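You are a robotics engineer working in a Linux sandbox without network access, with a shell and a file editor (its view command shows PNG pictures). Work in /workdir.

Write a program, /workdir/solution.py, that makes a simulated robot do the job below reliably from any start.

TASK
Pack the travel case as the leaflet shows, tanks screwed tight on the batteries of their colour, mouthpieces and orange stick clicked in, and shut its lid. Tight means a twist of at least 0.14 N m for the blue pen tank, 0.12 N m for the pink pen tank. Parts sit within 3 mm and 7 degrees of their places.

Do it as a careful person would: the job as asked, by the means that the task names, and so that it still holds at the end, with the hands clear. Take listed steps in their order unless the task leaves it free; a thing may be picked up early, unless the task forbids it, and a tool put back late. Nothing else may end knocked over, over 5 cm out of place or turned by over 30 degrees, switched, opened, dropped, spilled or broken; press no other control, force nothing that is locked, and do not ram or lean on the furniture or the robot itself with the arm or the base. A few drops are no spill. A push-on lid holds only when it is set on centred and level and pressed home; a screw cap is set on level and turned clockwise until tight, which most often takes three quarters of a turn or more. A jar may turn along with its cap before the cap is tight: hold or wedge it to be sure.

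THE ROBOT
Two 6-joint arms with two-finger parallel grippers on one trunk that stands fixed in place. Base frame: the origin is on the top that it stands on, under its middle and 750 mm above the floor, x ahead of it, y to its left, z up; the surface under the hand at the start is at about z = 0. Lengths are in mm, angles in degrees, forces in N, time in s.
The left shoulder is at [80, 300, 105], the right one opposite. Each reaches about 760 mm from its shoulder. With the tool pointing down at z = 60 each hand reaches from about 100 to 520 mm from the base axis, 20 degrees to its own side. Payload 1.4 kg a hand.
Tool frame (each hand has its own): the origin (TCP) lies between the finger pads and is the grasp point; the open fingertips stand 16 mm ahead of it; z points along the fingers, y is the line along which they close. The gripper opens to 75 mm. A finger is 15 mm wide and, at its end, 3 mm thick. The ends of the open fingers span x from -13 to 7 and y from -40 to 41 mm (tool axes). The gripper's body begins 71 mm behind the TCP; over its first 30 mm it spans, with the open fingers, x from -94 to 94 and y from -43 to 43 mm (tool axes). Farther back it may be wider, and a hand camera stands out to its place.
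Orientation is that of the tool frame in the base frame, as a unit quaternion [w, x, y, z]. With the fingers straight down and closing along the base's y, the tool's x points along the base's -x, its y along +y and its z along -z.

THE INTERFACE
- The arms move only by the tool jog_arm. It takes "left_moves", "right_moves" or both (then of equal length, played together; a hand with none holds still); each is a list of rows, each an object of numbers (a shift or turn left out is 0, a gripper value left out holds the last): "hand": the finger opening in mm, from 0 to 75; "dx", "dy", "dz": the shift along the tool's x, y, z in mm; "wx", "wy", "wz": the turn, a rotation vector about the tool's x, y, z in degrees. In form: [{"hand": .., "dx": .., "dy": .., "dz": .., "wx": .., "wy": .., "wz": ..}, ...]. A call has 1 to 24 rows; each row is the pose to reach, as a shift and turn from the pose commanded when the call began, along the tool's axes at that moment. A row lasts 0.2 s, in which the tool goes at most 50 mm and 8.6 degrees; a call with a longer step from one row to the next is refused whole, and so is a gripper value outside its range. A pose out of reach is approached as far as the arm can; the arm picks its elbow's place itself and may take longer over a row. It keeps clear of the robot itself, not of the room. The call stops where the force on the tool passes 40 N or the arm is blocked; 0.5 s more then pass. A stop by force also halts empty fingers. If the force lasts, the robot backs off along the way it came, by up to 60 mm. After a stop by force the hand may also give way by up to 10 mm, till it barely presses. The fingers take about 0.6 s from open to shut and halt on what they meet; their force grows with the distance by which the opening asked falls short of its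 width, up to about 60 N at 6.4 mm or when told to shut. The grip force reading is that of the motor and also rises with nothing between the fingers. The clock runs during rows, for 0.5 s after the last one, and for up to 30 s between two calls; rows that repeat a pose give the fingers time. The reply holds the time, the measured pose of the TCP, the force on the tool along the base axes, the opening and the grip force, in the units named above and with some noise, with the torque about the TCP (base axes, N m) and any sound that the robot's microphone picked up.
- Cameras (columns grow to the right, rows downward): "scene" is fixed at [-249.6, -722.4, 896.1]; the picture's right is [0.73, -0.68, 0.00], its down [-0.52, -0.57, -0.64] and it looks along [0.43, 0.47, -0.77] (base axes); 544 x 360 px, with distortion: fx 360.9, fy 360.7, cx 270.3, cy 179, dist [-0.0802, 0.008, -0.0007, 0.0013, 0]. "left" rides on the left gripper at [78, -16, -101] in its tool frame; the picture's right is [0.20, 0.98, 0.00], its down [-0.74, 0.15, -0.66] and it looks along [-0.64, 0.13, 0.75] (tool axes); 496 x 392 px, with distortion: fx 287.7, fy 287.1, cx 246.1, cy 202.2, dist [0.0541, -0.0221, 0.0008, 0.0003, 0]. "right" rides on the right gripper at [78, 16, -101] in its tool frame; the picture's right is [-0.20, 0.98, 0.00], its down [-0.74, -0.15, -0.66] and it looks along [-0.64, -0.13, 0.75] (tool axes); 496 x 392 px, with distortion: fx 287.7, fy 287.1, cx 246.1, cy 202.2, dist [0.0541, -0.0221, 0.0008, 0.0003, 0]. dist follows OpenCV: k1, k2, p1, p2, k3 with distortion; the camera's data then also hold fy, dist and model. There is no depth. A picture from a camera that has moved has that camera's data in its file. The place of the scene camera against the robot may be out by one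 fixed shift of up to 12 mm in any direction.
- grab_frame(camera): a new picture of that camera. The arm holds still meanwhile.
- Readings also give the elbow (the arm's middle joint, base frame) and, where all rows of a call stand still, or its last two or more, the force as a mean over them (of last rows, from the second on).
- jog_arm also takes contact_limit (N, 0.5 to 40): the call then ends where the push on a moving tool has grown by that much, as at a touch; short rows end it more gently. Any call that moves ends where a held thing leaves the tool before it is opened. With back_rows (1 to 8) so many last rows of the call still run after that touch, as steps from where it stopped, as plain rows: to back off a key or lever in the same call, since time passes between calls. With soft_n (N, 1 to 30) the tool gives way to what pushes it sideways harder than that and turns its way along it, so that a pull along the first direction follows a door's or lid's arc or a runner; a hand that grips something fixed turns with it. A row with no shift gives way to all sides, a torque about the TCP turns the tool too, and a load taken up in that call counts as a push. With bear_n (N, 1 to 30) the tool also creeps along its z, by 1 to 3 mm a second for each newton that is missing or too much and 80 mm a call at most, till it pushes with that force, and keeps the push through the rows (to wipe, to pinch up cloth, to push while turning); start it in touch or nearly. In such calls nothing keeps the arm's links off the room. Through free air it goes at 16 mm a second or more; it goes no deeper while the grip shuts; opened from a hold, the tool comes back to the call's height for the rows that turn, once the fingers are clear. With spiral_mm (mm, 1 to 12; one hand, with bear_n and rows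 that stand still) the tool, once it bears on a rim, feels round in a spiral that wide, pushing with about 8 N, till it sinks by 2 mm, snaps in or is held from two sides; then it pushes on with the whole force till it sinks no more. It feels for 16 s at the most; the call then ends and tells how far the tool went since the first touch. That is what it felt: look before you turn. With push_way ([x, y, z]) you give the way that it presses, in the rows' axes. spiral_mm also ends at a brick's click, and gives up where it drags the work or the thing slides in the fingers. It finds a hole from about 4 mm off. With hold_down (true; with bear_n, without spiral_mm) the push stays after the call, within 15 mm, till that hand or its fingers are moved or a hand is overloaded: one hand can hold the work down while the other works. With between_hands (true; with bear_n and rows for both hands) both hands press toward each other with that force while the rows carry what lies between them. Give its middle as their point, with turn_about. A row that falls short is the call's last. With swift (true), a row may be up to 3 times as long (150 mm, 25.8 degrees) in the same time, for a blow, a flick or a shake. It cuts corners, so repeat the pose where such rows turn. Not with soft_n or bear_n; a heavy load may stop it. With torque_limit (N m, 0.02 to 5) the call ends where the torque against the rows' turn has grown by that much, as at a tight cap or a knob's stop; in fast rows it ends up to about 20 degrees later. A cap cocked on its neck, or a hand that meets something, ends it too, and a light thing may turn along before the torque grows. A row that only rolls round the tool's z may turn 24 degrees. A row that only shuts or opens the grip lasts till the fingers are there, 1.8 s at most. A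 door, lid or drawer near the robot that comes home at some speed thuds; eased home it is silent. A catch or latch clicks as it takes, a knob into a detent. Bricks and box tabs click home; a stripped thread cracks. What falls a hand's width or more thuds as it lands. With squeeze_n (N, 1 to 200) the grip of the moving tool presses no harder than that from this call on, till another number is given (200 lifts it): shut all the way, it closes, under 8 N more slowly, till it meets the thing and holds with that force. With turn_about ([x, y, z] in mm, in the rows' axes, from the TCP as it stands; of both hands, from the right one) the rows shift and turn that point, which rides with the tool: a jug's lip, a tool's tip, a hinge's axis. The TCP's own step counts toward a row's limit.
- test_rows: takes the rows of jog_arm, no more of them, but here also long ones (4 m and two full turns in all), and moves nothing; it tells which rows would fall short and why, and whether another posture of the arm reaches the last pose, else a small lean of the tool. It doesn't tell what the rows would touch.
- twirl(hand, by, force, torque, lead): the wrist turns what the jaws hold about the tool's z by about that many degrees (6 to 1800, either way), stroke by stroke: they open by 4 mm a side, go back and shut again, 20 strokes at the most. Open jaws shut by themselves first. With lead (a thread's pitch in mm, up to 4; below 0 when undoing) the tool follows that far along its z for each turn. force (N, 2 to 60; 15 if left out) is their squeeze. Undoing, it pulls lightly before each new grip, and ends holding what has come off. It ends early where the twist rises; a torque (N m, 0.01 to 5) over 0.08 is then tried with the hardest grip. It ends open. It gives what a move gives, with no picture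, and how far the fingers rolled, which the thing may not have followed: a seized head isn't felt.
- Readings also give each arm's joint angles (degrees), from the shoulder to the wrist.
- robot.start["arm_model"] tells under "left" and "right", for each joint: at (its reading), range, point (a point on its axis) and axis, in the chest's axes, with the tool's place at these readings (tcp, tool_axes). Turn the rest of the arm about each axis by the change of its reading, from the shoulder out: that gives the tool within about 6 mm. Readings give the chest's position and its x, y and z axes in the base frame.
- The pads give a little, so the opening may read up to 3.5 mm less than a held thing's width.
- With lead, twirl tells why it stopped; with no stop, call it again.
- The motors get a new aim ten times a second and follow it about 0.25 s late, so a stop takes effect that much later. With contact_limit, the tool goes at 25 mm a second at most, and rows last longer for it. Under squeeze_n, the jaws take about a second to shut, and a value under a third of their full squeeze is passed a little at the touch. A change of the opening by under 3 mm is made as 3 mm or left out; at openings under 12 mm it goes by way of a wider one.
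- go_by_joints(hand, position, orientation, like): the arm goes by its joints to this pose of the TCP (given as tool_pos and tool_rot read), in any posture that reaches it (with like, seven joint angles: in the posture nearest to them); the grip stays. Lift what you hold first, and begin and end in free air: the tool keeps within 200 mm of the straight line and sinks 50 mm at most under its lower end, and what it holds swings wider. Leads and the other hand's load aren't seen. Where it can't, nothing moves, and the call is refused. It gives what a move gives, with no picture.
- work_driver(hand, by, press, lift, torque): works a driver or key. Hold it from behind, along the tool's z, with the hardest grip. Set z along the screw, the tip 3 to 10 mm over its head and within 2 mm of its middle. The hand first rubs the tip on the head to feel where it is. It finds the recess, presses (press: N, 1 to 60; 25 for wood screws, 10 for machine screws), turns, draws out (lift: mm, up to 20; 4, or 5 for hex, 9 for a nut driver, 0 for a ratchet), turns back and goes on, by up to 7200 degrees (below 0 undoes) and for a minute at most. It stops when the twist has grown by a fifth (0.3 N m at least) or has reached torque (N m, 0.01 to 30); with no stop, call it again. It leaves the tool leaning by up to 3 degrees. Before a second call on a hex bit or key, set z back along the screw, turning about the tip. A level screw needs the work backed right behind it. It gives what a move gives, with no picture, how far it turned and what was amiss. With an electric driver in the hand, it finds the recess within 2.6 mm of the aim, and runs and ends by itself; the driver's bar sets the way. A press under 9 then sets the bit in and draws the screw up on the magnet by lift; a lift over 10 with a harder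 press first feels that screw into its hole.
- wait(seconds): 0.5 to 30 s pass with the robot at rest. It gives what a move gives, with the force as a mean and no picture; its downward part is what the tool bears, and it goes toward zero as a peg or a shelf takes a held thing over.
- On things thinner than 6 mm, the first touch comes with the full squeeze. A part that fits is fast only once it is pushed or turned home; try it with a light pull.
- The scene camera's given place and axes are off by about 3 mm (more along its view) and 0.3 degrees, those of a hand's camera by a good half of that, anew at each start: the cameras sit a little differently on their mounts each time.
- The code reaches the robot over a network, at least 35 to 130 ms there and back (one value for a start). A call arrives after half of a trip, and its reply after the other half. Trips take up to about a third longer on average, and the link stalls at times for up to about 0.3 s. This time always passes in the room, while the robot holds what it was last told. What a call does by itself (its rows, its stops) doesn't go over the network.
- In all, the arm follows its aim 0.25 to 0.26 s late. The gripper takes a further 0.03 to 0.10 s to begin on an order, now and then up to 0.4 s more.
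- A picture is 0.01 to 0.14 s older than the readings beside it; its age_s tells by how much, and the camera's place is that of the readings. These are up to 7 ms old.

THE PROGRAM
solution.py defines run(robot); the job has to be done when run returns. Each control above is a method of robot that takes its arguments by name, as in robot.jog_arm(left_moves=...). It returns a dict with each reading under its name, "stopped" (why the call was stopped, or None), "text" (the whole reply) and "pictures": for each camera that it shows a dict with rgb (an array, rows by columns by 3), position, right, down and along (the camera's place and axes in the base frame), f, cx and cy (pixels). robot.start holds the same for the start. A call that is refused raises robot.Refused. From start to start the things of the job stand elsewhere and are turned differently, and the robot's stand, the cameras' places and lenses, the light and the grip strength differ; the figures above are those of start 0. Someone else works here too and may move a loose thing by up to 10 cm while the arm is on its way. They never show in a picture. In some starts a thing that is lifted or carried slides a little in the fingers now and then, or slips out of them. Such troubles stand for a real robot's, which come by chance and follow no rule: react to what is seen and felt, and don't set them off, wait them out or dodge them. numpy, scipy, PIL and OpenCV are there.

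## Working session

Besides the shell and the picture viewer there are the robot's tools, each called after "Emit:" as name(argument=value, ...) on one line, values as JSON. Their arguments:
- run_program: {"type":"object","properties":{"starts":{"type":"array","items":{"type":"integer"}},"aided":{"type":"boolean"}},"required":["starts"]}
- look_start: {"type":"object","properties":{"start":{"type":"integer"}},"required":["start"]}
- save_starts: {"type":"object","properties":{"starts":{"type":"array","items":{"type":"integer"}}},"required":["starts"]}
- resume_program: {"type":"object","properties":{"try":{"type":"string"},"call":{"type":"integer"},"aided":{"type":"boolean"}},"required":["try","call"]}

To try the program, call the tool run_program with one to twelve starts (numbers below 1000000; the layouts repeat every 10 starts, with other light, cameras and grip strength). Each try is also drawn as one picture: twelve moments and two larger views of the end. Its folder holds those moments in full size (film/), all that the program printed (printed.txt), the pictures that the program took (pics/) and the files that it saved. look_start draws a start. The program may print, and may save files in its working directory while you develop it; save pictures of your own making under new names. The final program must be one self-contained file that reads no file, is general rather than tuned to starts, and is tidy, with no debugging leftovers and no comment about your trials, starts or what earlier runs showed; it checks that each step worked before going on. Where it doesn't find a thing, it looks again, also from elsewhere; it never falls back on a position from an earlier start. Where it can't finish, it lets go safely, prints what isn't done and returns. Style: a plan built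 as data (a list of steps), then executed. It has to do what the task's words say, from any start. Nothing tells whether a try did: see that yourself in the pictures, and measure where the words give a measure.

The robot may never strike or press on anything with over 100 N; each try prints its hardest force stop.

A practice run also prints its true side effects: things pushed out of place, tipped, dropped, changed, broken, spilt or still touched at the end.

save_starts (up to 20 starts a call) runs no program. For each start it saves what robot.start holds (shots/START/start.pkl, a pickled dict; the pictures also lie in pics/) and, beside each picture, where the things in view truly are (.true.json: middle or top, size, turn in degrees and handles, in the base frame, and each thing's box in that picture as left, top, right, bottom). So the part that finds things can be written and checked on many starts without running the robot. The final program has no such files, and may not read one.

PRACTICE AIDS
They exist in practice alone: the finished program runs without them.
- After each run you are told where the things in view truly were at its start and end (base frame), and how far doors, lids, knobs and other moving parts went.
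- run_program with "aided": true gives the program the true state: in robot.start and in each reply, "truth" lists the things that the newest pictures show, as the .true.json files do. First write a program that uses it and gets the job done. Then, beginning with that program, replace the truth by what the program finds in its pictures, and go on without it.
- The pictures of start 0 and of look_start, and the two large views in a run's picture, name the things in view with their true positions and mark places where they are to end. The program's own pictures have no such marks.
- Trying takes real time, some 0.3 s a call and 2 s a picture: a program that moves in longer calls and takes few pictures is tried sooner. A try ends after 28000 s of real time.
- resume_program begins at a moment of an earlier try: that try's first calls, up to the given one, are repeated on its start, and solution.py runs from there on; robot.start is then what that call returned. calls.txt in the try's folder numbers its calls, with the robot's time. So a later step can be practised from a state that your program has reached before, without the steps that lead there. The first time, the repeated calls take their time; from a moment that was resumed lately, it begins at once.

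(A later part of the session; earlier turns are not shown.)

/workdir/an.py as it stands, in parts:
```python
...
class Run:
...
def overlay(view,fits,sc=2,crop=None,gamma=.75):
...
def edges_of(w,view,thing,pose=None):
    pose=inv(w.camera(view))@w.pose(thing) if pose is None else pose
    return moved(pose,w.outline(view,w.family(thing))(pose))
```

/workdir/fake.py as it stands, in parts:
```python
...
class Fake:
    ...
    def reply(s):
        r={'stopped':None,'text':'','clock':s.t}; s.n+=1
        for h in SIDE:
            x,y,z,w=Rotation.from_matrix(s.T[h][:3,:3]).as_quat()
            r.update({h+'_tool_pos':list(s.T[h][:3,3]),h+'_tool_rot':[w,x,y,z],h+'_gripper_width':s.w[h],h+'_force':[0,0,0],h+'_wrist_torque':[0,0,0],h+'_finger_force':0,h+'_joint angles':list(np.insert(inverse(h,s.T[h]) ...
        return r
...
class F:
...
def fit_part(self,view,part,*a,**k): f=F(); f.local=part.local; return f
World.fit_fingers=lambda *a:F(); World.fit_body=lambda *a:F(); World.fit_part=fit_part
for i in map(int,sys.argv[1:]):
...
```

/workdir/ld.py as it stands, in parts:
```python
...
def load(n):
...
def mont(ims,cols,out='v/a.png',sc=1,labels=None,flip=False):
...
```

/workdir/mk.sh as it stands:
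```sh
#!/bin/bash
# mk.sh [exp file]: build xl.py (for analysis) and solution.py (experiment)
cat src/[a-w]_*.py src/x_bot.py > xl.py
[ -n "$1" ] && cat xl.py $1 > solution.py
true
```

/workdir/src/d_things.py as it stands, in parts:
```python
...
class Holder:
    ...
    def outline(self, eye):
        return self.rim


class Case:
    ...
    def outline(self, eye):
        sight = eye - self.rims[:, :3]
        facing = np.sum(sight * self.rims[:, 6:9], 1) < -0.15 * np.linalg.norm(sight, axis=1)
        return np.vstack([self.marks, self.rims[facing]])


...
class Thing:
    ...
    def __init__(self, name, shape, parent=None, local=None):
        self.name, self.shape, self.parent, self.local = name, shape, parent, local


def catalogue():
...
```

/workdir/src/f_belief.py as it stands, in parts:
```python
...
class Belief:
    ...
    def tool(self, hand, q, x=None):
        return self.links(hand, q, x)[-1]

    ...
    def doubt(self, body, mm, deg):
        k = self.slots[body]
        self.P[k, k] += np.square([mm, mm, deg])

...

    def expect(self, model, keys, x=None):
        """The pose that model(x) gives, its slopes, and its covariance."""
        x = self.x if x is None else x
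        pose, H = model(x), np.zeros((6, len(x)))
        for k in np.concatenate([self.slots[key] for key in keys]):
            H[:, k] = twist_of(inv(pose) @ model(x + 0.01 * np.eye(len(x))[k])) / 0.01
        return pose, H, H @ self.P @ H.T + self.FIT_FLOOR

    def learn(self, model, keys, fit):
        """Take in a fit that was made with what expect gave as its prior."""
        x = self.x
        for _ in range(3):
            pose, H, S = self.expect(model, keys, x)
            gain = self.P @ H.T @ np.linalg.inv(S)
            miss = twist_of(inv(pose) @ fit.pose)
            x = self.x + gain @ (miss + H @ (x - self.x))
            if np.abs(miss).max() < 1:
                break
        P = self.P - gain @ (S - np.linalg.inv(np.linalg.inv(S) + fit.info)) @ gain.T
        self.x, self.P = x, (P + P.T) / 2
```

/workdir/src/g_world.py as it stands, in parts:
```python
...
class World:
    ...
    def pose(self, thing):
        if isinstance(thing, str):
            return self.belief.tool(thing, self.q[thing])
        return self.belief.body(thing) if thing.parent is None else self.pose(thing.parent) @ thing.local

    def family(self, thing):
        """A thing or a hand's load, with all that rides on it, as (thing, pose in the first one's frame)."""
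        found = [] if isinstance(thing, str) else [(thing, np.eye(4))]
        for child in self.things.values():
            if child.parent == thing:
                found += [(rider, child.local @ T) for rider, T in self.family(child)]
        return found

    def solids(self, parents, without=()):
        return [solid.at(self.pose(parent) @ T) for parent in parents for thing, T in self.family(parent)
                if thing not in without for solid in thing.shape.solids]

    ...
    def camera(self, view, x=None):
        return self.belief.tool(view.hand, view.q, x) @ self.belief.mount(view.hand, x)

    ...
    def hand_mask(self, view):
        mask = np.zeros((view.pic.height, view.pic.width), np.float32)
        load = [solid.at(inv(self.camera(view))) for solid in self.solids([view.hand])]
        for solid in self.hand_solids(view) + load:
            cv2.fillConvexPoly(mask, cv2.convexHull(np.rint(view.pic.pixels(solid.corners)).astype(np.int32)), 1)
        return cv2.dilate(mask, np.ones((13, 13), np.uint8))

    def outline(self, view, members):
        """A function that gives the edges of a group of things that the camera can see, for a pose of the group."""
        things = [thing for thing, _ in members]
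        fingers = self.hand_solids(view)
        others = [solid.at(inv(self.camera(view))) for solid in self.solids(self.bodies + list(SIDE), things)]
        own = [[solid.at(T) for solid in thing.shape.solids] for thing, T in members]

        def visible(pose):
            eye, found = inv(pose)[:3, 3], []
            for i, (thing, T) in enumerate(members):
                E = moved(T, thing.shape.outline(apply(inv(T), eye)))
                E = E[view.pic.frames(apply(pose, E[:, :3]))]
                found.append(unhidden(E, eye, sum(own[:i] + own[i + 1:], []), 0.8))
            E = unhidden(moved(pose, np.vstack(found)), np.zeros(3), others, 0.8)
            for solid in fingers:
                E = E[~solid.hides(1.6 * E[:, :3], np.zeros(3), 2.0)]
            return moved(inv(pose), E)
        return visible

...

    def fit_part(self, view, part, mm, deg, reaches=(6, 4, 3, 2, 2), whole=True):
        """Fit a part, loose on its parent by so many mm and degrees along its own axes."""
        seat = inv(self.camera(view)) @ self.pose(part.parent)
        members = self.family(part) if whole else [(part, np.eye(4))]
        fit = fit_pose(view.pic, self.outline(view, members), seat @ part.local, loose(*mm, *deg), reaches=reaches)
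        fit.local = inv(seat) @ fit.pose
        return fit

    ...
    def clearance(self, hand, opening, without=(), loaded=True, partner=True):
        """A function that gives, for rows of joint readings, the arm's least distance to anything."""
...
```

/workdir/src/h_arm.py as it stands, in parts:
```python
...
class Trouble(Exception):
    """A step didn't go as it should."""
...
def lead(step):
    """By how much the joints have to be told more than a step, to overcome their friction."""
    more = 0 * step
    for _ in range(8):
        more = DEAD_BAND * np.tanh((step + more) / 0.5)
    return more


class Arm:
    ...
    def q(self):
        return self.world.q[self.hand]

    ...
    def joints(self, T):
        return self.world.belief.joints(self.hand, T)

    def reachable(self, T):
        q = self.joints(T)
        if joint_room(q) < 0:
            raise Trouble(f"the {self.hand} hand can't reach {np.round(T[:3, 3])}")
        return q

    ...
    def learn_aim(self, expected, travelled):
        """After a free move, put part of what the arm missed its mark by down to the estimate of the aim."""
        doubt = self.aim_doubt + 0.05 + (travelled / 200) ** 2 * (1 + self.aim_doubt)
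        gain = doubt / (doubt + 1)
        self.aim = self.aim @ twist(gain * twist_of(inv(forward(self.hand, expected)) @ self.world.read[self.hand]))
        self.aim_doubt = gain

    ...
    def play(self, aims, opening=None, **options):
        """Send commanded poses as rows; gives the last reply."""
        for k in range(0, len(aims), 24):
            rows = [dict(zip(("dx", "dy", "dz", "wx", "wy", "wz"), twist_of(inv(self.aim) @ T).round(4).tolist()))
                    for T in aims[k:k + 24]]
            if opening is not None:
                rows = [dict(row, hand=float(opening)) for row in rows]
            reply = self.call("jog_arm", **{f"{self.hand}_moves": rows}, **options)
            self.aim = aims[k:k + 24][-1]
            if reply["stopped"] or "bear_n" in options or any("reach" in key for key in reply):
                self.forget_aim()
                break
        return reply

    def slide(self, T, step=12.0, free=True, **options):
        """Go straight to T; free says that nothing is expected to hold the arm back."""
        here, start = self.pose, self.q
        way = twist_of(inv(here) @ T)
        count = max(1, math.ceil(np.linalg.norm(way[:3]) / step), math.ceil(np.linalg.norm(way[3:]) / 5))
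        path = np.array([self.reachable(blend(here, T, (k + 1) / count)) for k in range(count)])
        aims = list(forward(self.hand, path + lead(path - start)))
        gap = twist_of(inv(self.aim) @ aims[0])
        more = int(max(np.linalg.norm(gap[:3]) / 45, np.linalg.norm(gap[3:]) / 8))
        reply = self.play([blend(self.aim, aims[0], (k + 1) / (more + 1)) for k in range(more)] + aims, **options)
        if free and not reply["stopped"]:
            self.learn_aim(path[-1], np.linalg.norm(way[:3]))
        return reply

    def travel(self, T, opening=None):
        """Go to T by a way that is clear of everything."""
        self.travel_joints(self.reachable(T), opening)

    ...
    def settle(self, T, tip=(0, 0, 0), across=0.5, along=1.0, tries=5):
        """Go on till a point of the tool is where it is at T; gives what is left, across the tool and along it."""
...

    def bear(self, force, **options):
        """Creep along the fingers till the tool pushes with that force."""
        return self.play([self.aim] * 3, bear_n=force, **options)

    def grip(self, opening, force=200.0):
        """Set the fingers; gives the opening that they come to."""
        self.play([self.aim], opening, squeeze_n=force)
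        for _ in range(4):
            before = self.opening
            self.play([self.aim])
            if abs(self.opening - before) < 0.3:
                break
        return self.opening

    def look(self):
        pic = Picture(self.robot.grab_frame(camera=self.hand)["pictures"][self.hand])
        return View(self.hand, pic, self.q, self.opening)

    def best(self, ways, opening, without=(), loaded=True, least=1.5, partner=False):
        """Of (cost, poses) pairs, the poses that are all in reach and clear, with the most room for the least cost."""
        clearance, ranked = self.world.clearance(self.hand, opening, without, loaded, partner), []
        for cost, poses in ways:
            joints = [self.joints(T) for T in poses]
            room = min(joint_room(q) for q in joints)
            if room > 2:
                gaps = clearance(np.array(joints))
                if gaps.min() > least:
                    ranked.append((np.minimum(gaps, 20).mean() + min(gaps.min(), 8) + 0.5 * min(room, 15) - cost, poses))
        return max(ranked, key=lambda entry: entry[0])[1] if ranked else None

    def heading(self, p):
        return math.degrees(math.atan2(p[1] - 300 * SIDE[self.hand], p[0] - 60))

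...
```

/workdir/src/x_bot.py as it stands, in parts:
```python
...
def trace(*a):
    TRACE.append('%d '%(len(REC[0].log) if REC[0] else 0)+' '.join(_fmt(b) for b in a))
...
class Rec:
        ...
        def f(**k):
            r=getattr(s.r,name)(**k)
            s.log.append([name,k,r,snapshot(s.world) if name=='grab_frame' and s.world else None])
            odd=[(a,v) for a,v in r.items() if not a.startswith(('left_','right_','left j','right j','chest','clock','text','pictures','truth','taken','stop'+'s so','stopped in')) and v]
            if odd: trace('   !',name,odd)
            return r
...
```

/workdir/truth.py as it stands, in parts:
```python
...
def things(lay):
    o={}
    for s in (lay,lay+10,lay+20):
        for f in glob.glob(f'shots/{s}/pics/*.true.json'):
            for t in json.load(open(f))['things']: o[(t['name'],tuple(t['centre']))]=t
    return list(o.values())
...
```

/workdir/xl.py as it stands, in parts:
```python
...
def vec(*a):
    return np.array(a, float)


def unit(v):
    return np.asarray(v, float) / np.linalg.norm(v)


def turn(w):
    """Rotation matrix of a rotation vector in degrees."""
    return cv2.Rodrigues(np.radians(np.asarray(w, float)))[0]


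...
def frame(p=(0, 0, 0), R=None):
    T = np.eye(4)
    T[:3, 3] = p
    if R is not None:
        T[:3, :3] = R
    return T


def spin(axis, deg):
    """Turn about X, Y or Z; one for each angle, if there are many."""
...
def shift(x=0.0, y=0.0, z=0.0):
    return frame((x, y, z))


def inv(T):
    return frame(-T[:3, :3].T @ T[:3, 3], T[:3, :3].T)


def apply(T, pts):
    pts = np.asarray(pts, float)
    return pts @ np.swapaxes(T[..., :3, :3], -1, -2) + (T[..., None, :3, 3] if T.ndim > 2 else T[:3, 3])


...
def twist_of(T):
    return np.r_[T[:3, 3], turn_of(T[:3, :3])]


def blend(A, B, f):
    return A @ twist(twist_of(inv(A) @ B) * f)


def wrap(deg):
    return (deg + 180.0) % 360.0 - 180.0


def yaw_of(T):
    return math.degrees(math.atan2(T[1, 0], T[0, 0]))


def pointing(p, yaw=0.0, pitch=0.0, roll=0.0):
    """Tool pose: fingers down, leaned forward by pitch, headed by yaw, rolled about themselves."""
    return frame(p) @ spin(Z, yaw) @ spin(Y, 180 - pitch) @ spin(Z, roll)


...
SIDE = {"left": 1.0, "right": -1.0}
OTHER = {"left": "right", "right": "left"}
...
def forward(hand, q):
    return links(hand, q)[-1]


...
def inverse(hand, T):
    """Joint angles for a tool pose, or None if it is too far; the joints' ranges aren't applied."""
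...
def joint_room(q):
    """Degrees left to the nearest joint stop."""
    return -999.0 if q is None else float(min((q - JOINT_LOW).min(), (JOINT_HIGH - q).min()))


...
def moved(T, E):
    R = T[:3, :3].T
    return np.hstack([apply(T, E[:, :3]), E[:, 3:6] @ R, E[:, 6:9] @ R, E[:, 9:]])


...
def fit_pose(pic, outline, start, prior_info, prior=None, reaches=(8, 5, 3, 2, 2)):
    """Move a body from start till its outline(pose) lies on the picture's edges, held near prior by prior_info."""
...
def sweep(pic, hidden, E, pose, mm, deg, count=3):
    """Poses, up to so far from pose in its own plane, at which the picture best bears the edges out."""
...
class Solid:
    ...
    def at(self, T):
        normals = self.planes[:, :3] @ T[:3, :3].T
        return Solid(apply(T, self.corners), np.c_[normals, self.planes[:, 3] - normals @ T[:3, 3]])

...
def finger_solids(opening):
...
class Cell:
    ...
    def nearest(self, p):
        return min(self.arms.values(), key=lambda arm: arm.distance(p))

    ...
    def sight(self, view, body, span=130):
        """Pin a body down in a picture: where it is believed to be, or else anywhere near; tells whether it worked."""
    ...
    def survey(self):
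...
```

```bash
cd /workdir && python3 - <<'EOF'
s=open('src/f_belief.py').read()
s=s.replace("def expect(self, model, keys, x=None):","def expect(self, model, keys, floor=FIT_FLOOR, x=None):").replace("H @ self.P @ H.T + self.FIT_FLOOR","H @ self.P @ H.T + floor")
s=s.replace("def learn(self, model, keys, fit):","def learn(self, model, keys, fit, floor=FIT_FLOOR):").replace("self.expect(model, keys, x)","self.expect(model, keys, floor, x)")
open('src/f_belief.py','w').write(s)

s=open('src/g_world.py').read()
s=s.replace('''    def fit_part(self''','''    def fit_offered(self, view, part):
        """Fit what the other hand holds, and so learn how the two hands stand to each other."""
        def model(x):
            return inv(self.camera(view, x)) @ self.belief.tool(part.parent, self.q[part.parent], x) @ part.local
        floor = np.diag(np.square([0.8, 0.8, 0.8, 0.7, 0.7, 0.7]))
        prior, _, S = self.belief.expect(model, list(SIDE), floor)
        visible = self.outline(view, self.family(part))
        plane = frame(apply(prior, 40 * Z))
        starts = sweep(view.pic, self.hand_mask(view), moved(inv(plane) @ prior, visible(prior)), plane, 22, 2.5)
        fits = [fit_pose(view.pic, visible, start, np.linalg.inv(S), prior, (6, 6, 5, 4, 3, 2, 2))
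                for start in [prior] + [start @ inv(plane) @ prior for start in starts]]
        fit = max(fits, key=lambda f: f.share * f.count)
        fit.miss = twist_of(inv(prior) @ fit.pose)
        fit.take = lambda: self.belief.learn(model, list(SIDE), fit, floor)
        return fit

    def fit_part(self''')
s=s.replace('''        others = [solid.at(inv(self.camera(view))) for solid in self.solids(self.bodies + list(SIDE), things)]
''','''        mate = OTHER[view.hand]
        others = self.solids(self.bodies + list(SIDE), things) + [solid.at(self.pose(mate)) for solid in finger_solids(self.opening[mate])]
        others = [solid.at(inv(self.camera(view))) for solid in others]
''')
open('src/g_world.py','w').write(s)

s=open('src/h_arm.py').read()
a=s.index('    def bear(self'); b=s.index('    def grip(self')
s=s[:a]+'''    def ease(self):
        """Stop pushing on whatever the tool bears on."""
        for _ in range(2):
            self.slide(self.pose, free=False)

'''+s[b:]
s=s.replace('''if reply["stopped"] or "bear_n" in options or any''','''if reply["stopped"] or any''')
open('src/h_arm.py','w').write(s)
EOF
cat > src/j_hands.py <<'EOF'


# ---------------------------------------------------------------- taking and setting parts

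FINGERTIP = 16.3
ALL_ROUND = range(0, 360, 10)


def from_above(height, yaws=ALL_ROUND, lean=0.0):
    """Tool poses in a standing part's frame, with the fingertips down to that height on it."""
    return [shift(z=height) @ spin(Z, yaw) @ spin(Y, 180 - lean) @ shift(z=-FINGERTIP) for yaw in yaws]


def from_the_side(station, past, yaws=ALL_ROUND, way=1):
    """Tool poses in a part's frame, across its axis and with the fingertips so far past it; x runs that way along it."""
    return [shift(z=station) @ spin(Z, yaw) @ spin(Y, -90 * way) @ shift(z=past - FINGERTIP) for yaw in yaws]


def raised(T, mm):
    return shift(z=mm) @ T


def between_pads(local, shape):
    """A part's pose in the tool's frame, once the pads have squared it up between them."""
    axis = local[:3, 2]
    if isinstance(shape, Round):
        face = unit(Y - axis[1] * axis)
    else:
        face = max((sign * local[:3, k] for k in (0, 1) for sign in (-1, 1)), key=lambda v: v[1])
    pivot = local[:3, 3] + axis * ((10 * Z - local[:3, 3]) @ axis)
    return frame(pivot * vec(1, 0, 1), turn(np.degrees(np.cross(face, Y)))) @ frame(-pivot) @ local


class Hands(Cell):
    def body_of(self, thing):
        while isinstance(thing.parent, Thing):
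            thing = thing.parent
        return thing

    def see(self, arm, body):
        view = arm.look()
        if not self.sight(view, body):
            raise Trouble(f"the {body.name} isn't where it was")
        return view

    def see_part(self, arm, part):
        """Look at a part that stands or lies somewhere, and note how it does so."""
        view = self.see(arm, self.body_of(part))
        fit = self.world.fit_part(view, part, *part.play, reaches=(10, 8, 6, 4, 3, 2, 2))
        trace("part", part.name, fit.share, fit.count, twist_of(inv(part.local) @ fit.local))
        part.seen = fit.local
        return fit

    def see_load(self, view, part):
        fit = self.world.fit_part(view, part, (0.7, 0.7, 0.5), (1.5, 1.5, 1.5))
        trace("load", part.name, fit.share, fit.count, twist_of(inv(part.local) @ fit.local), fit.local[:3, 3], fit.local[:3, 2] * 57.3)
        return fit

    def attach(self, part, parent):
        part.local = inv(self.world.pose(parent)) @ self.world.pose(part)
        part.parent = parent

    def take(self, arm, part, grips, width, force, lift, later=lambda grip: []):
        world, body = self.world, self.body_of(part)
        opening, hover, here = width + 18, 28, world.pose(part)
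        ways = [(0.02 * abs(arm.roll(here @ G)), [here @ G, raised(here @ G, max(hover, lift))] + later(G)) for G in grips]
        poses = arm.best(ways, opening, [thing for thing, _ in world.family(part)], checked=2)
        if poses is None:
            raise Trouble(f"no room to take the {part.name}")
        grip = inv(here) @ poses[0]
        arm.travel(raised(poses[0], hover), opening)
        self.see_part(arm, part)
        arm.slide(world.pose(part) @ grip, 8)
        fit = self.see_part(arm, part)
        trace("settled", arm.settle(world.pose(part) @ grip, across=0.6))
        got = arm.grip(0, force)
        world.belief.doubt(body, 0.3, 0.2)
        self.see(arm, body)
        self.attach(part, arm.hand)
        trace("grip", got, part.local[:3, 3], part.local[:3, 2] * 57.3)
        part.local = between_pads(part.local, part.shape)
        world.belief.doubt(body, 0.3, 0.2)
        arm.slide(raised(arm.pose, lift), 5)
        return self.see_load(arm.look(), part)

    def insert(self, arm, part, base, entry, depth, yaws=ALL_ROUND, spare_turn=0, hover=12):
        """Bring a held part's lower end into a hole whose mouth is at entry on base, and so deep."""
        world, body = self.world, self.body_of(base)

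        def goal(gap, yaw):
            return world.pose(base) @ entry @ shift(z=gap) @ spin(Z, yaw) @ inv(part.local)

        def sunk():
            p = (inv(world.pose(base) @ entry) @ world.pose(part))[:3, 3]
            trace("sunk", p, world.force[arm.hand])
            return -p[2]

        ways = [(0.02 * abs(arm.roll(goal(0, yaw - spare_turn / 2))),
                 [goal(hover, yaw)] + [goal(-depth, yaw - turned) for turned in range(0, spare_turn + 1, 30)]) for yaw in yaws]
        poses = arm.best(ways, arm.opening + 8, [] if base is body else [base], loaded=False)
        if poses is None:
            raise Trouble(f"no room to set the {part.name}")
        yaw = yaw_of(inv(world.pose(base) @ entry) @ poses[0] @ part.local)
        arm.travel(goal(hover, yaw))
        self.see_load(self.see(arm, body), part)
        for attempt in range(4):
            arm.slide(goal(3, yaw), 6)
            self.see(arm, body)
            trace("ready", arm.settle(goal(2.5, yaw), part.local[:3, 3], across=0.4))
            arm.slide(goal(-min(depth, 4) - 2, yaw), 2, free=False)
            if attempt >= 2:
                arm.play([arm.aim] * 3, bear_n=5, spiral_mm=2 * attempt - 1)
            self.see(arm, body)
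            if sunk() > min(depth / 2, 2):
                break
        else:
            raise Trouble(f"the {part.name} doesn't go in")
        if depth > 4:
            arm.slide(goal(-depth - 1, yaw), 3, free=False)
            sunk()

    def click(self, arm, way, most=30.0):
        """Push the load that way till it snaps home; tells whether it did."""
        start, heard = arm.aim, False
        for depth in np.arange(3, most + 12, 3):
            reply = arm.play([frame(depth * way) @ start] * 2)
            heard = "snap" in str(reply.get("heard"))
            trace("push", depth, self.world.force[arm.hand], arm.pose[:3, 3])
            if heard or reply["stopped"] or -self.world.force[arm.hand] @ way > most:
                break
        arm.ease()
        return heard

    def let_go(self, arm, part, parent, local, wider=10, rise=25):
        arm.ease()
        arm.grip(arm.opening + wider)
        part.parent, part.local = parent, local
        arm.slide(raised(arm.pose, rise), 8)

    def meet(self, giver, taker, part, grips, rolls):
        """Hold a part out and bring the other hand's open fingers round it."""
        world, s = self.world, SIDE[giver.hand]
        clear = {arm: world.clearance(arm.hand, 40, partner=False) for arm in (giver, taker)}
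        ranked = []
        for x in (260, 300, 340):
            for y in (-40, 0, 40):
                for z in (250, 290, 330):
                    for pitch in (45, 60):
                        for roll in rolls[0]:
                            T = pointing((x, s * y, z), -50 * s, pitch, roll) @ shift(z=-60)
                            giving = [giver.joints(T @ spin(Z, more)) for more in rolls[1]]
                            taking = [[taker.joints(T @ part.local @ G @ shift(z=-back)) for back in (0, 45)] for G in grips]
                            k = int(np.argmax([min(map(joint_room, pair)) for pair in taking]))
                            room = min(map(joint_room, giving + taking[k]))
                            if room > 5:
                                gap = min(clear[giver](np.array(giving)).min(), clear[taker](np.array(taking[k])).min())
                                ranked.append((min(room, 15) + min(gap, 40), gap, T, grips[k]))
        _, gap, T, grip = max(ranked, key=lambda entry: entry[0], default=(0, 0, None, None))
        trace("meet", gap, len(ranked))
        if gap < 20:
            raise Trouble("no room for the hands to meet")
        giver.travel(T)
        self.see_load(giver.look(), part)
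        taker.travel(world.pose(part) @ grip @ shift(z=-45), 60)
        for back in (45, 22, 0):
            taker.settle(world.pose(part) @ grip @ shift(z=-back), across=2, along=2)
            fit = world.fit_offered(taker.look(), part)
            trace("offered", fit.share, fit.count, fit.miss)
            if fit.share < 0.4:
                raise Trouble(f"the {part.name} isn't seen in the other hand")
            fit.take()
        trace("settled", taker.settle(world.pose(part) @ grip, across=0.7))
EOF
python3 - <<'EOF'
s=open('/workdir/src/h_arm.py').read()
s=s.replace("least=1.5, partner=False):","least=1.5, partner=False, checked=None):").replace("gaps = clearance(np.array(joints))","gaps = clearance(np.array(joints[:checked]))")
s=s.replace('''    def heading(self, p):''','''    def roll(self, T):
        """About how far the wrist is rolled with the tool pointing down at T."""
        return wrap(yaw_of(T) - self.heading(T[:3, 3]) - 180)

    def heading(self, p):''')
open('/workdir/src/h_arm.py','w').write(s)
s=open('/workdir/src/d_things.py').read()
s=s.replace('''        self.name, self.shape, self.parent, self.local = name, shape, parent, local
''','''        self.name, self.shape, self.parent, self.local = name, shape, parent, local
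        self.play = (0.3, 0.3, 0.1), (0.5, 0.5, 0.5)
''')
open('/workdir/src/d_things.py','w').write(s)
s=open('/workdir/fake.py').read()
s=s.replace("World.fit_fingers=lambda *a:F();","F.miss=0; World.fit_offered=lambda *a:F(); World.fit_fingers=lambda *a:F();").replace("r={'stopped':None,","r={'heard':'snap','stopped':None,")
open('/workdir/fake.py','w').write(s)
EOF
cat > exp/e9.py <<'EOF'

def experiment(robot):
    c=Hands(robot); robot.world=w=c.world; T=c.things
    c.survey()
    A=c.nearest(w.pose(T['refill holder'])[:3,3]); B=c.arms[OTHER[A.hand]]; case=T['case']; stand=T['pen parts holder']
    p=T['blue tank']; bat=T['blue battery']
    c.take(B,p,from_above(27),14,40,25); c.insert(B,p,bat,shift(z=74),2.7,spare_turn=150)
    P=w.pose(bat)@shift(z=68); y0=yaw_of(inv(P)@w.pose(p))
    for a in (50,100,150):
        r=B.slide(P@spin(Z,y0-a)@inv(p.local),free=False); trace('turn',a,(inv(w.pose(bat))@w.pose(p))[:3,3],w.force[B.hand],r[B.hand+'_wrist_torque'])
    B.ease(); c.see(B,stand); trace((inv(w.pose(bat))@w.pose(p))[:3,3])
    bat.parent,bat.local=B.hand,p.local@shift(z=-71.3); p.parent,p.local=bat,shift(z=71.3)
    B.slide(raised(B.pose,24),5); f=c.see_load(B.look(),bat)
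    if f.share>.5: bat.local=f.local
    c.meet(B,A,bat,from_the_side(45,5.8),((0,),(-100,-50,0,50,100)))
    A.grip(0); trace('A grip',A.opening,w.force[A.hand],w.force[B.hand]); f=w.fit_offered(A.look(),bat); trace('offered',f.share,f.miss); f.take()
    G=inv(w.pose(bat))@B.pose; c.attach(bat,A.hand); bat.local=between_pads(bat.local,bat.shape)
    G=frame((0,0,G[2,3]),spin(Z,yaw_of(G))[:3,:3]@spin(Y,180)[:3,:3]@spin(Z,180)[:3,:3])
    P=w.pose(bat); base=P@G; trace('check',twist_of(inv(B.pose)@base))
    def tq(r):
        a=P[:3,2]; return [np.dot(r[h+'_wrist_torque'],a) for h in (B.hand,A.hand)]
    for k,S in enumerate((12,12,12,12,12,18,25,35,60)):
        B.grip(26); B.slide(base@spin(Z,-100)); v=B.look(); f=w.fit_offered(v,bat); trace('seen',f.share,f.miss); A.look()
        B.grip(0,S); out=[]
        for a in (-60,-20,20,60,100):
            B.slide(base@spin(Z,a),free=False); r=B.play([B.aim]*2); out.append(tq(r))
        trace('stroke',S,r[B.hand+'_finger_force'],'B',[o[0] for o in out],'A',[o[1] for o in out],w.force[A.hand],w.force[B.hand])
    B.grip(30); B.slide(B.pose@shift(z=-50)); c.see_load(A.look(),bat)
EOF
./mk.sh exp/e9.py; python3 fake.py 0 2 7 3; grep "meet\|check" trace.txt; rm -f log.pkl
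```

```text
line 1512, in run | line 1538, in experiment | line 1113, in slide | line 1076, in reachable sol.Trouble: the left hand can't reach [267.   1. 324.]
0 calls 86 pics 30 robot s 180 cpu 6.4
line 1512, in run | line 1528, in experiment | line 1113, in slide | line 1076, in reachable sol.Trouble: the right hand can't reach [ 180. -315.  140.]
2 calls 48 pics 22 robot s 112 cpu 3.8
line 1512, in run | line 1538, in experiment | line 1113, in slide | line 1076, in reachable sol.Trouble: the right hand can't reach [227. -40. 281.]
7 calls 80 pics 30 robot s 166 cpu 5.7
line 1512, in run | line 1538, in experiment | line 1113, in slide | line 1076, in reachable sol.Trouble: the left hand can't reach [266.   0. 323.]
3 calls 93 pics 30 robot s 183 cpu 6.2
83 meet 70.32 45
104 check [0.23 -0.13 -0.00 0.14 -0.07 0.00]
```

```bash
cd /workdir && cat > t.py <<'EOF'
from xl import *
for r in (90,110,130,160,200,250,300,350,400):
    print(r,[max([z for z in range(60,260,2) if joint_room(inverse('right',pointing((60+r,-300,z),0,p,roll)))>2] or [0]) for p,roll in ((0,0),(0,50),(0,90),(0,110),(10,0),(15,0),(20,0))])
TR=pickle.load(open('truth.pkl','rb'))
for k in TR:
    x,y,a=TR[k]['stand']; T=shift(x,y)@spin(Z,a); h=min(SIDE,key=lambda h:math.hypot(x-60,y-300*SIDE[h]))
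    print(k,h,[round(np.linalg.norm(apply(T,p)[:2]-(60,300*SIDE[h]))) for p in ((-70,45,0),(-20,45,0),(-70,-2,0),(-70,-50,0),(55,35,0),(55,-40,0))],{n:np.round(v).tolist() for n,v in TR[k].items()})
EOF
python3 t.py
```

```text
90 [134, 126, 110, 98, 150, 160, 172]
110 [144, 138, 124, 112, 166, 178, 190]
130 [154, 148, 136, 126, 178, 192, 206]
160 [162, 160, 150, 142, 192, 208, 224]
200 [170, 168, 162, 158, 204, 222, 240]
250 [170, 170, 170, 170, 210, 230, 250]
300 [160, 164, 168, 170, 206, 228, 252]
350 [140, 146, 156, 162, 192, 218, 244]
400 [104, 116, 134, 142, 166, 196, 224]
0 left [242, 282, 215, 196, 343, 319] {'case': [213.0, -240.0, -87.0], 'stand': [159.0, 40.0, 268.0], 'tray': [182.0, -490.0, -88.0]}
1 left [245, 286, 219, 199, 347, 323] {'case': [216.0, -208.0, -93.0], 'stand': [170.0, 40.0, -90.0], 'tray': [166.0, -490.0, -109.0]}
2 right [122, 121, 168, 216, 161, 225] {'case': [195.0, 41.0, 97.0], 'stand': [218.0, -241.0, 96.0], 'tray': [229.0, 292.0, 85.0]}
3 left [262, 296, 227, 197, 348, 313] {'case': [201.0, -232.0, -89.0], 'stand': [174.0, 41.0, -100.0], 'tray': [214.0, -500.0, 270.0]}
4 left [240, 283, 217, 201, 346, 326] {'case': [219.0, -231.0, -90.0], 'stand': [182.0, 45.0, -84.0], 'tray': [182.0, -481.0, 264.0]}
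5 left [237, 278, 211, 193, 340, 318] {'case': [216.0, -238.0, -97.0], 'stand': [154.0, 41.0, 269.0], 'tray': [215.0, -484.0, -89.0]}
6 left [245, 286, 219, 199, 347, 323] {'case': [211.0, -202.0, -83.0], 'stand': [170.0, 40.0, -90.0], 'tray': [201.0, -484.0, -100.0]}
7 right [167, 140, 205, 247, 137, 212] {'case': [201.0, -70.0, 86.0], 'stand': [230.0, -346.0, 88.0], 'tray': [222.0, 194.0, 93.0]}
8 left [242, 281, 213, 190, 339, 312] {'case': [216.0, -203.0, -97.0], 'stand': [161.0, 45.0, 265.0], 'tray': [213.0, -485.0, 270.0]}
9 left [241, 282, 215, 197, 344, 321] {'case': [212.0, -239.0, -93.0], 'stand': [176.0, 46.0, 273.0], 'tray': [178.0, -503.0, -82.0]}
```

```bash
cd /workdir && python3 - <<'EOF'
s=open('src/h_arm.py').read()
a=s.index('    def slide(self'); b=s.index('    def travel(self')
s=s[:a]+'''    def follow(self, poses, free=True, **options):
        """Go through poses, one a row; free says that nothing is expected to hold the arm back."""
        start, path = self.pose[:3, 3], np.array([self.reachable(T) for T in poses])
        aims = list(forward(self.hand, path + lead(np.diff(np.vstack([self.q, path]), axis=0))))
        gap = twist_of(inv(self.aim) @ aims[0])
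        more = int(max(np.linalg.norm(gap[:3]) / 45, np.linalg.norm(gap[3:]) / 8))
        reply = self.play([blend(self.aim, aims[0], (k + 1) / (more + 1)) for k in range(more)] + aims, **options)
        if free and not reply["stopped"]:
            self.learn_aim(path[-1], np.linalg.norm(self.pose[:3, 3] - start))
        return reply

    def slide(self, T, step=12.0, **options):
        """Go straight to T."""
        here = self.pose
        way = twist_of(inv(here) @ T)
        count = max(1, math.ceil(np.linalg.norm(way[:3]) / step), math.ceil(np.linalg.norm(way[3:]) / 5))
        return self.follow([blend(here, T, (k + 1) / count) for k in range(count)], **options)

'''+s[b:]
s=s.replace("lead(np.diff(np.vstack([self.q, path]), axis=0))","lead(path - np.vstack([[self.q] * 4, path])[:len(path)])")
open('src/h_arm.py','w').write(s)
s=open('src/j_hands.py').read()
s=s.replace('''        opening, hover, here = width + 18, 28, world.pose(part)
        ways = [(0.02 * abs(arm.roll(here @ G)), [here @ G, raised(here @ G, max(hover, lift))] + later(G)) for G in grips]
        poses = arm.best(ways, opening, [thing for thing, _ in world.family(part)], checked=2)
''','''        opening, here = width + 18, world.pose(part)
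        ways = [(0.02 * abs(arm.roll(here @ G)) - hover, [here @ G, raised(here @ G, max(hover, lift))] + later(G))
                for G in grips for hover in (28, 18)]
        poses = arm.best(ways, opening, [thing for thing, _ in world.family(part)], checked=2)
''').replace("arm.travel(raised(poses[0], hover), opening)","arm.travel(poses[1], opening)")
open('src/j_hands.py','w').write(s)
s=open('exp/e9.py').read()
s=s.replace("from_above(27),14,40,25","from_above(21),14,40,20")
s=s.replace('''    for a in (50,100,150):
        r=B.slide(P@spin(Z,y0-a)@inv(p.local),free=False);''','''    for a in (0,50,100):
        r=B.follow([P@spin(Z,y0-a-b)@inv(p.local) for b in np.linspace(7,50,7)],free=False);''')
s=s.replace("B.slide(raised(B.pose,24),5)","B.slide(raised(B.pose,20),5)")
s=s.replace("B.slide(base@spin(Z,-100));","B.follow([base@spin(Z,a) for a in np.linspace(100 if k else 0,-100,27)[1:]]);")
s=s.replace("B.slide(base@spin(Z,a),free=False)","B.follow([base@spin(Z,a-b) for b in (33,26,19,12,6,0)],free=False)")
open('exp/e9.py','w').write(s)
EOF
./mk.sh exp/e9.py; python3 fake.py 2 7 0; grep "meet\|check" trace.txt; rm -f log.pkl
```

```text
2 calls 211 pics 47 robot s 333 cpu 7.9
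7 calls 210 pics 47 robot s 342 cpu 7.7
0 calls 216 pics 47 robot s 355 cpu 8.1
77 meet 42.10 45
97 check [0.13 -0.21 0.00 -0.10 -0.04 0.00]
```

Emit:
run_program(starts=[0], aided=true)

```text
start 0: the program ran to its end; ended at 424 s after 262 calls; force stops 0; side effects: pen blue is still touched; picture: runs/017_start0/film.png
truly, at the start (base frame, mm): travel case middle [213.0, -240.0, 11.0], turned -87.0 degrees; blue pen battery middle [207.0, 108.0, 41.0], turned -92.0 degrees; pink pen battery middle [205.0, 58.0, 41.0], turned -92.0 degrees; white wall plug middle [192.0, -17.0, 27.0], turned 178.0 degrees; short car plug middle [132.0, -492.0, 21.0], turned -178.0 degrees; tobacco refill middle [231.0, -511.0, 27.0], turned -88.0 degrees; brass pen coil middle [179.0, -421.0, 18.0], turned -88.0 degrees; menthol refill middle [227.0, -420.0, 27.0], turned -88.0 degrees; brass pen coil middle [180.0, -467.0, 18.0], turned -88.0 degrees; vanilla refill middle [229.0, -465.0, 27.0], turned -88.0 degrees; brass pen coil middle [182.0, -513.0, 18.0], turned -88.0 degrees; cherry refill middle [233.0, -557.0, 27.0], turned -88.0 degrees; brass pen coil middle [184.0, -559.0, 18.0], turned -88.0 degrees; blue pen tank middle [158.0, 60.0, 31.0], turned -92.0 degrees; pink pen tank middle [160.0, 110.0, 31.0], turned -92.0 degrees; orange charging stick middle [117.0, -14.0, 29.0], turned 178.0 degrees
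truly, at the end (base frame, mm): travel case middle [213.0, -240.0, 11.0], turned -87.0 degrees; blue pen battery middle [311.0, -55.0, 284.0], turned 141.0 degrees; pink pen battery middle [205.0, 58.0, 41.0], turned -92.0 degrees; white wall plug middle [192.0, -17.0, 27.0], turned 178.0 degrees; short car plug middle [132.0, -492.0, 21.0], turned -178.0 degrees; tobacco refill middle [231.0, -511.0, 27.0], turned -88.0 degrees; brass pen coil middle [179.0, -421.0, 18.0], turned -88.0 degrees; menthol refill middle [227.0, -420.0, 27.0], turned -88.0 degrees; brass pen coil middle [180.0, -467.0, 18.0], turned -88.0 degrees; vanilla refill middle [229.0, -465.0, 27.0], turned -88.0 degrees; brass pen coil middle [182.0, -513.0, 18.0], turned -88.0 degrees; cherry refill middle [233.0, -557.0, 27.0], turned -88.0 degrees; brass pen coil middle [184.0, -559.0, 18.0], turned -88.0 degrees; blue pen tank middle [281.0, -17.0, 311.0], turned -97.0 degrees; pink pen tank middle [160.0, 109.0, 31.0], turned -92.0 degrees; travel case lid middle [349.0, -233.0, 88.0], turned to 112.0 degrees (shut 0.0, open 112.0)
truly, parts that move: travel case lid turns from 0 (shut) to 112 (open) degrees: 112 at the start, 112 to 112 on the way, 112 at the end
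```

```bash
cd /workdir && grep -v "sight\|guess\|fingers\|wide" runs/017*/trace.txt | cut -c1-200; cat > t.py <<'EOF'
from an import *
R=Run(17); o=[]; P=[i for i in R.pics if i>75]; print([(i,R.log[i][1]['camera'][0]) for i in P])
rr=[i for i in P if R.log[i][1]['camera']=='right']; ll=[i for i in P if R.log[i][1]['camera']=='left']
for i in (rr[0],rr[3],rr[-1],ll[1]):
    w,v=R.world(i); o.append(overlay(v,[edges_of(w,v,w.things['blue battery'])],1,None,.8))
o2=[]
for i in rr[4:]:
    w,v=R.world(i); o2.append(overlay(v,[],4,(222,85,272,165),.8))
mont(o,4,'v/a.png'); mont(o2,10,'v/b.png')
a=cv2.imread('v/a.png'); b=cv2.imread('v/b.png'); W=max(a.shape[1],b.shape[1]); cv2.imwrite('v/b.png',np.vstack([np.pad(x,((0,0),(0,W-x.shape[1]),(0,0))) for x in (a,b)]))
EOF
python3 t.py
```

```text
52 part blue tank 0.77 51 [-0.02 -0.06 0.00 -0.02 -0.03 -0.00]
54 part blue tank 0.73 51 [0.02 0.02 0.00 -0.06 -0.02 -0.00]
59 settled [0.56 -0.40]
62 grip 12.80 [0.45 -0.57 37.28] [0.21 -0.29 -57.30]
64 load blue tank 0.92 35 [-0.28 -0.02 -0.03 0.18 0.24 -0.00] [0.65 -0.20 37.31] [-0.09 0.02 -57.30]
67 load blue tank 0.95 36 [-0.18 -0.05 -0.05 -0.09 0.19 0.00] [0.56 -0.16 37.33] [0.12 0.19 -57.30]
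74 ready [0.76 -0.15]
76 sunk [0.34 0.08 -2.57] [-2.40 -2.40 1.00]
77 turn 0 [-0.02 -1.08 71.20] [-2.40 2.80 0.00] [-0.01 -0.03 0.04]
78 turn 50 [-0.35 -0.54 71.13] [-0.50 1.50 0.60] [-0.03 0.02 0.06]
79 turn 100 [-0.67 -0.26 71.07] [-0.30 0.20 0.80] [-0.04 0.07 0.03]
82 [-1.10 0.49 71.34]
84 load blue battery 0.70 68 [-0.02 0.18 -0.06 0.15 -0.04 0.00] [0.32 0.13 108.64] [0.14 -0.14 -57.30]
84 meet 74.02 46
86 load blue battery 0.95 92 [0.05 -0.51 0.11 -0.28 -0.05 -0.00] [-0.05 -0.24 108.53] [0.36 0.05 -57.30]
88 offered 0.88 159 [0.76 -2.27 1.04 -0.22 0.36 0.01]
90 offered 0.91 154 [-0.36 -0.66 0.84 0.15 0.36 0.01]
92 offered 0.86 137 [-0.28 -0.82 0.45 0.13 0.31 0.00]
92 settled [0.31 -0.52]
94 A grip 12.50 [0.30 -0.70 -0.50] [-0.20 -1.00 0.30]
95 offered 0.81 [0.11 -0.60 -1.12 0.59 0.32 -0.02]
95 check [0.68 -0.24 0.00 -0.27 -0.25 0.00]
100 seen 0.72 [-1.76 -1.16 0.17 -0.34 0.21 -0.05]
113 stroke 12 13.50 B [0.03 0.03 0.05 0.02 0.03] A [-0.02 -0.04 -0.05 0.00 0.01] [0.10 -0.30 -0.80] [1.00 -1.10 1.80]
118 seen 0.72 [-1.05 -1.01 -0.13 -0.01 -0.19 -0.04]
131 stroke 12 13.80 B [0.02 0.06 0.05 0.04 0.02] A [-0.05 -0.10 -0.01 -0.03 -0.05] [-0.40 -1.10 0.80] [1.10 -0.50 1.40]
136 seen 0.73 [-0.43 -0.22 -0.75 0.05 -0.20 -0.02]
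149 stroke 12 15.90 B [0.04 0.02 0.03 0.03 0.04] A [-0.06 -0.01 -0.08 -0.03 -0.03] [0.10 -0.10 1.00] [0.20 -1.10 1.20]
154 seen 0.74 [-1.08 -0.75 -0.64 0.35 -0.21 -0.04]
167 stroke 12 14.90 B [0.05 0.07 0.02 0.03 -0.06] A [-0.03 -0.02 -0.03 -0.01 -0.05] [-0.90 -0.30 0.40] [0.20 -0.10 0.40]
172 seen 0.72 [-1.45 -0.51 -0.69 0.56 -0.28 -0.05]
185 stroke 12 11.20 B [0.03 0.02 0.01 0.08 0.09] A [-0.07 -0.02 -0.04 -0.07 -0.05] [0.30 1.20 0.30] [0.40 0.30 0.90]
190 seen 0.68 [-0.82 -0.05 -0.79 0.58 -0.32 -0.03]
204 stroke 18 19.30 B [0.15 0.12 0.11 0.17 0.16] A [-0.08 -0.09 -0.10 -0.08 -0.10] [0.40 0.00 0.10] [0.30 -1.80 1.00]
209 seen 0.73 [-0.73 0.29 -0.90 0.70 -0.18 -0.02]
222 stroke 25 24.00 B [0.10 0.13 0.20 0.19 0.18] A [-0.06 -0.04 -0.10 -0.13 -0.15] [1.30 0.30 -0.60] [-0.20 -1.70 0.50]
227 seen 0.74 [-0.23 1.21 -0.83 1.03 -0.22 -0.01]
240 stroke 35 31.20 B [0.18 0.19 0.24 0.22 0.19] A [-0.07 -0.18 -0.19 -0.17 -0.24] [-1.10 -0.10 0.00] [0.70 -0.90 1.10]
245 seen 0.68 [-1.09 0.52 -1.62 0.97 -0.08 -0.03]
258 stroke 60 61.00 B [0.27 0.33 0.23 0.21 0.27] A [-0.18 -0.25 -0.18 -0.17 -0.23] [-0.80 0.30 1.50] [1.20 -0.80 1.10]
262 load blue battery 0.74 81 [-0.13 0.05 0.65 1.28 0.43 -0.00] [-43.45 -0.12 8.49] [57.28 0.21 -1.67]
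[(81, 'l'), (83, 'l'), (85, 'l'), (87, 'r'), (89, 'r'), (91, 'r'), (94, 'r'), (99, 'l'), (100, 'r'), (117, 'l'), (118, 'r'), (135, 'l'), (136, 'r'), (153, 'l'), (154, 'r'), (171, 'l'), (172, 'r'), (189, 'l'), (190, 'r'), (208, 'l'), (209, 'r'), (226, 'l'), (227, 'r'), (244, 'l'), (245, 'r'), (261, 'r')]
```

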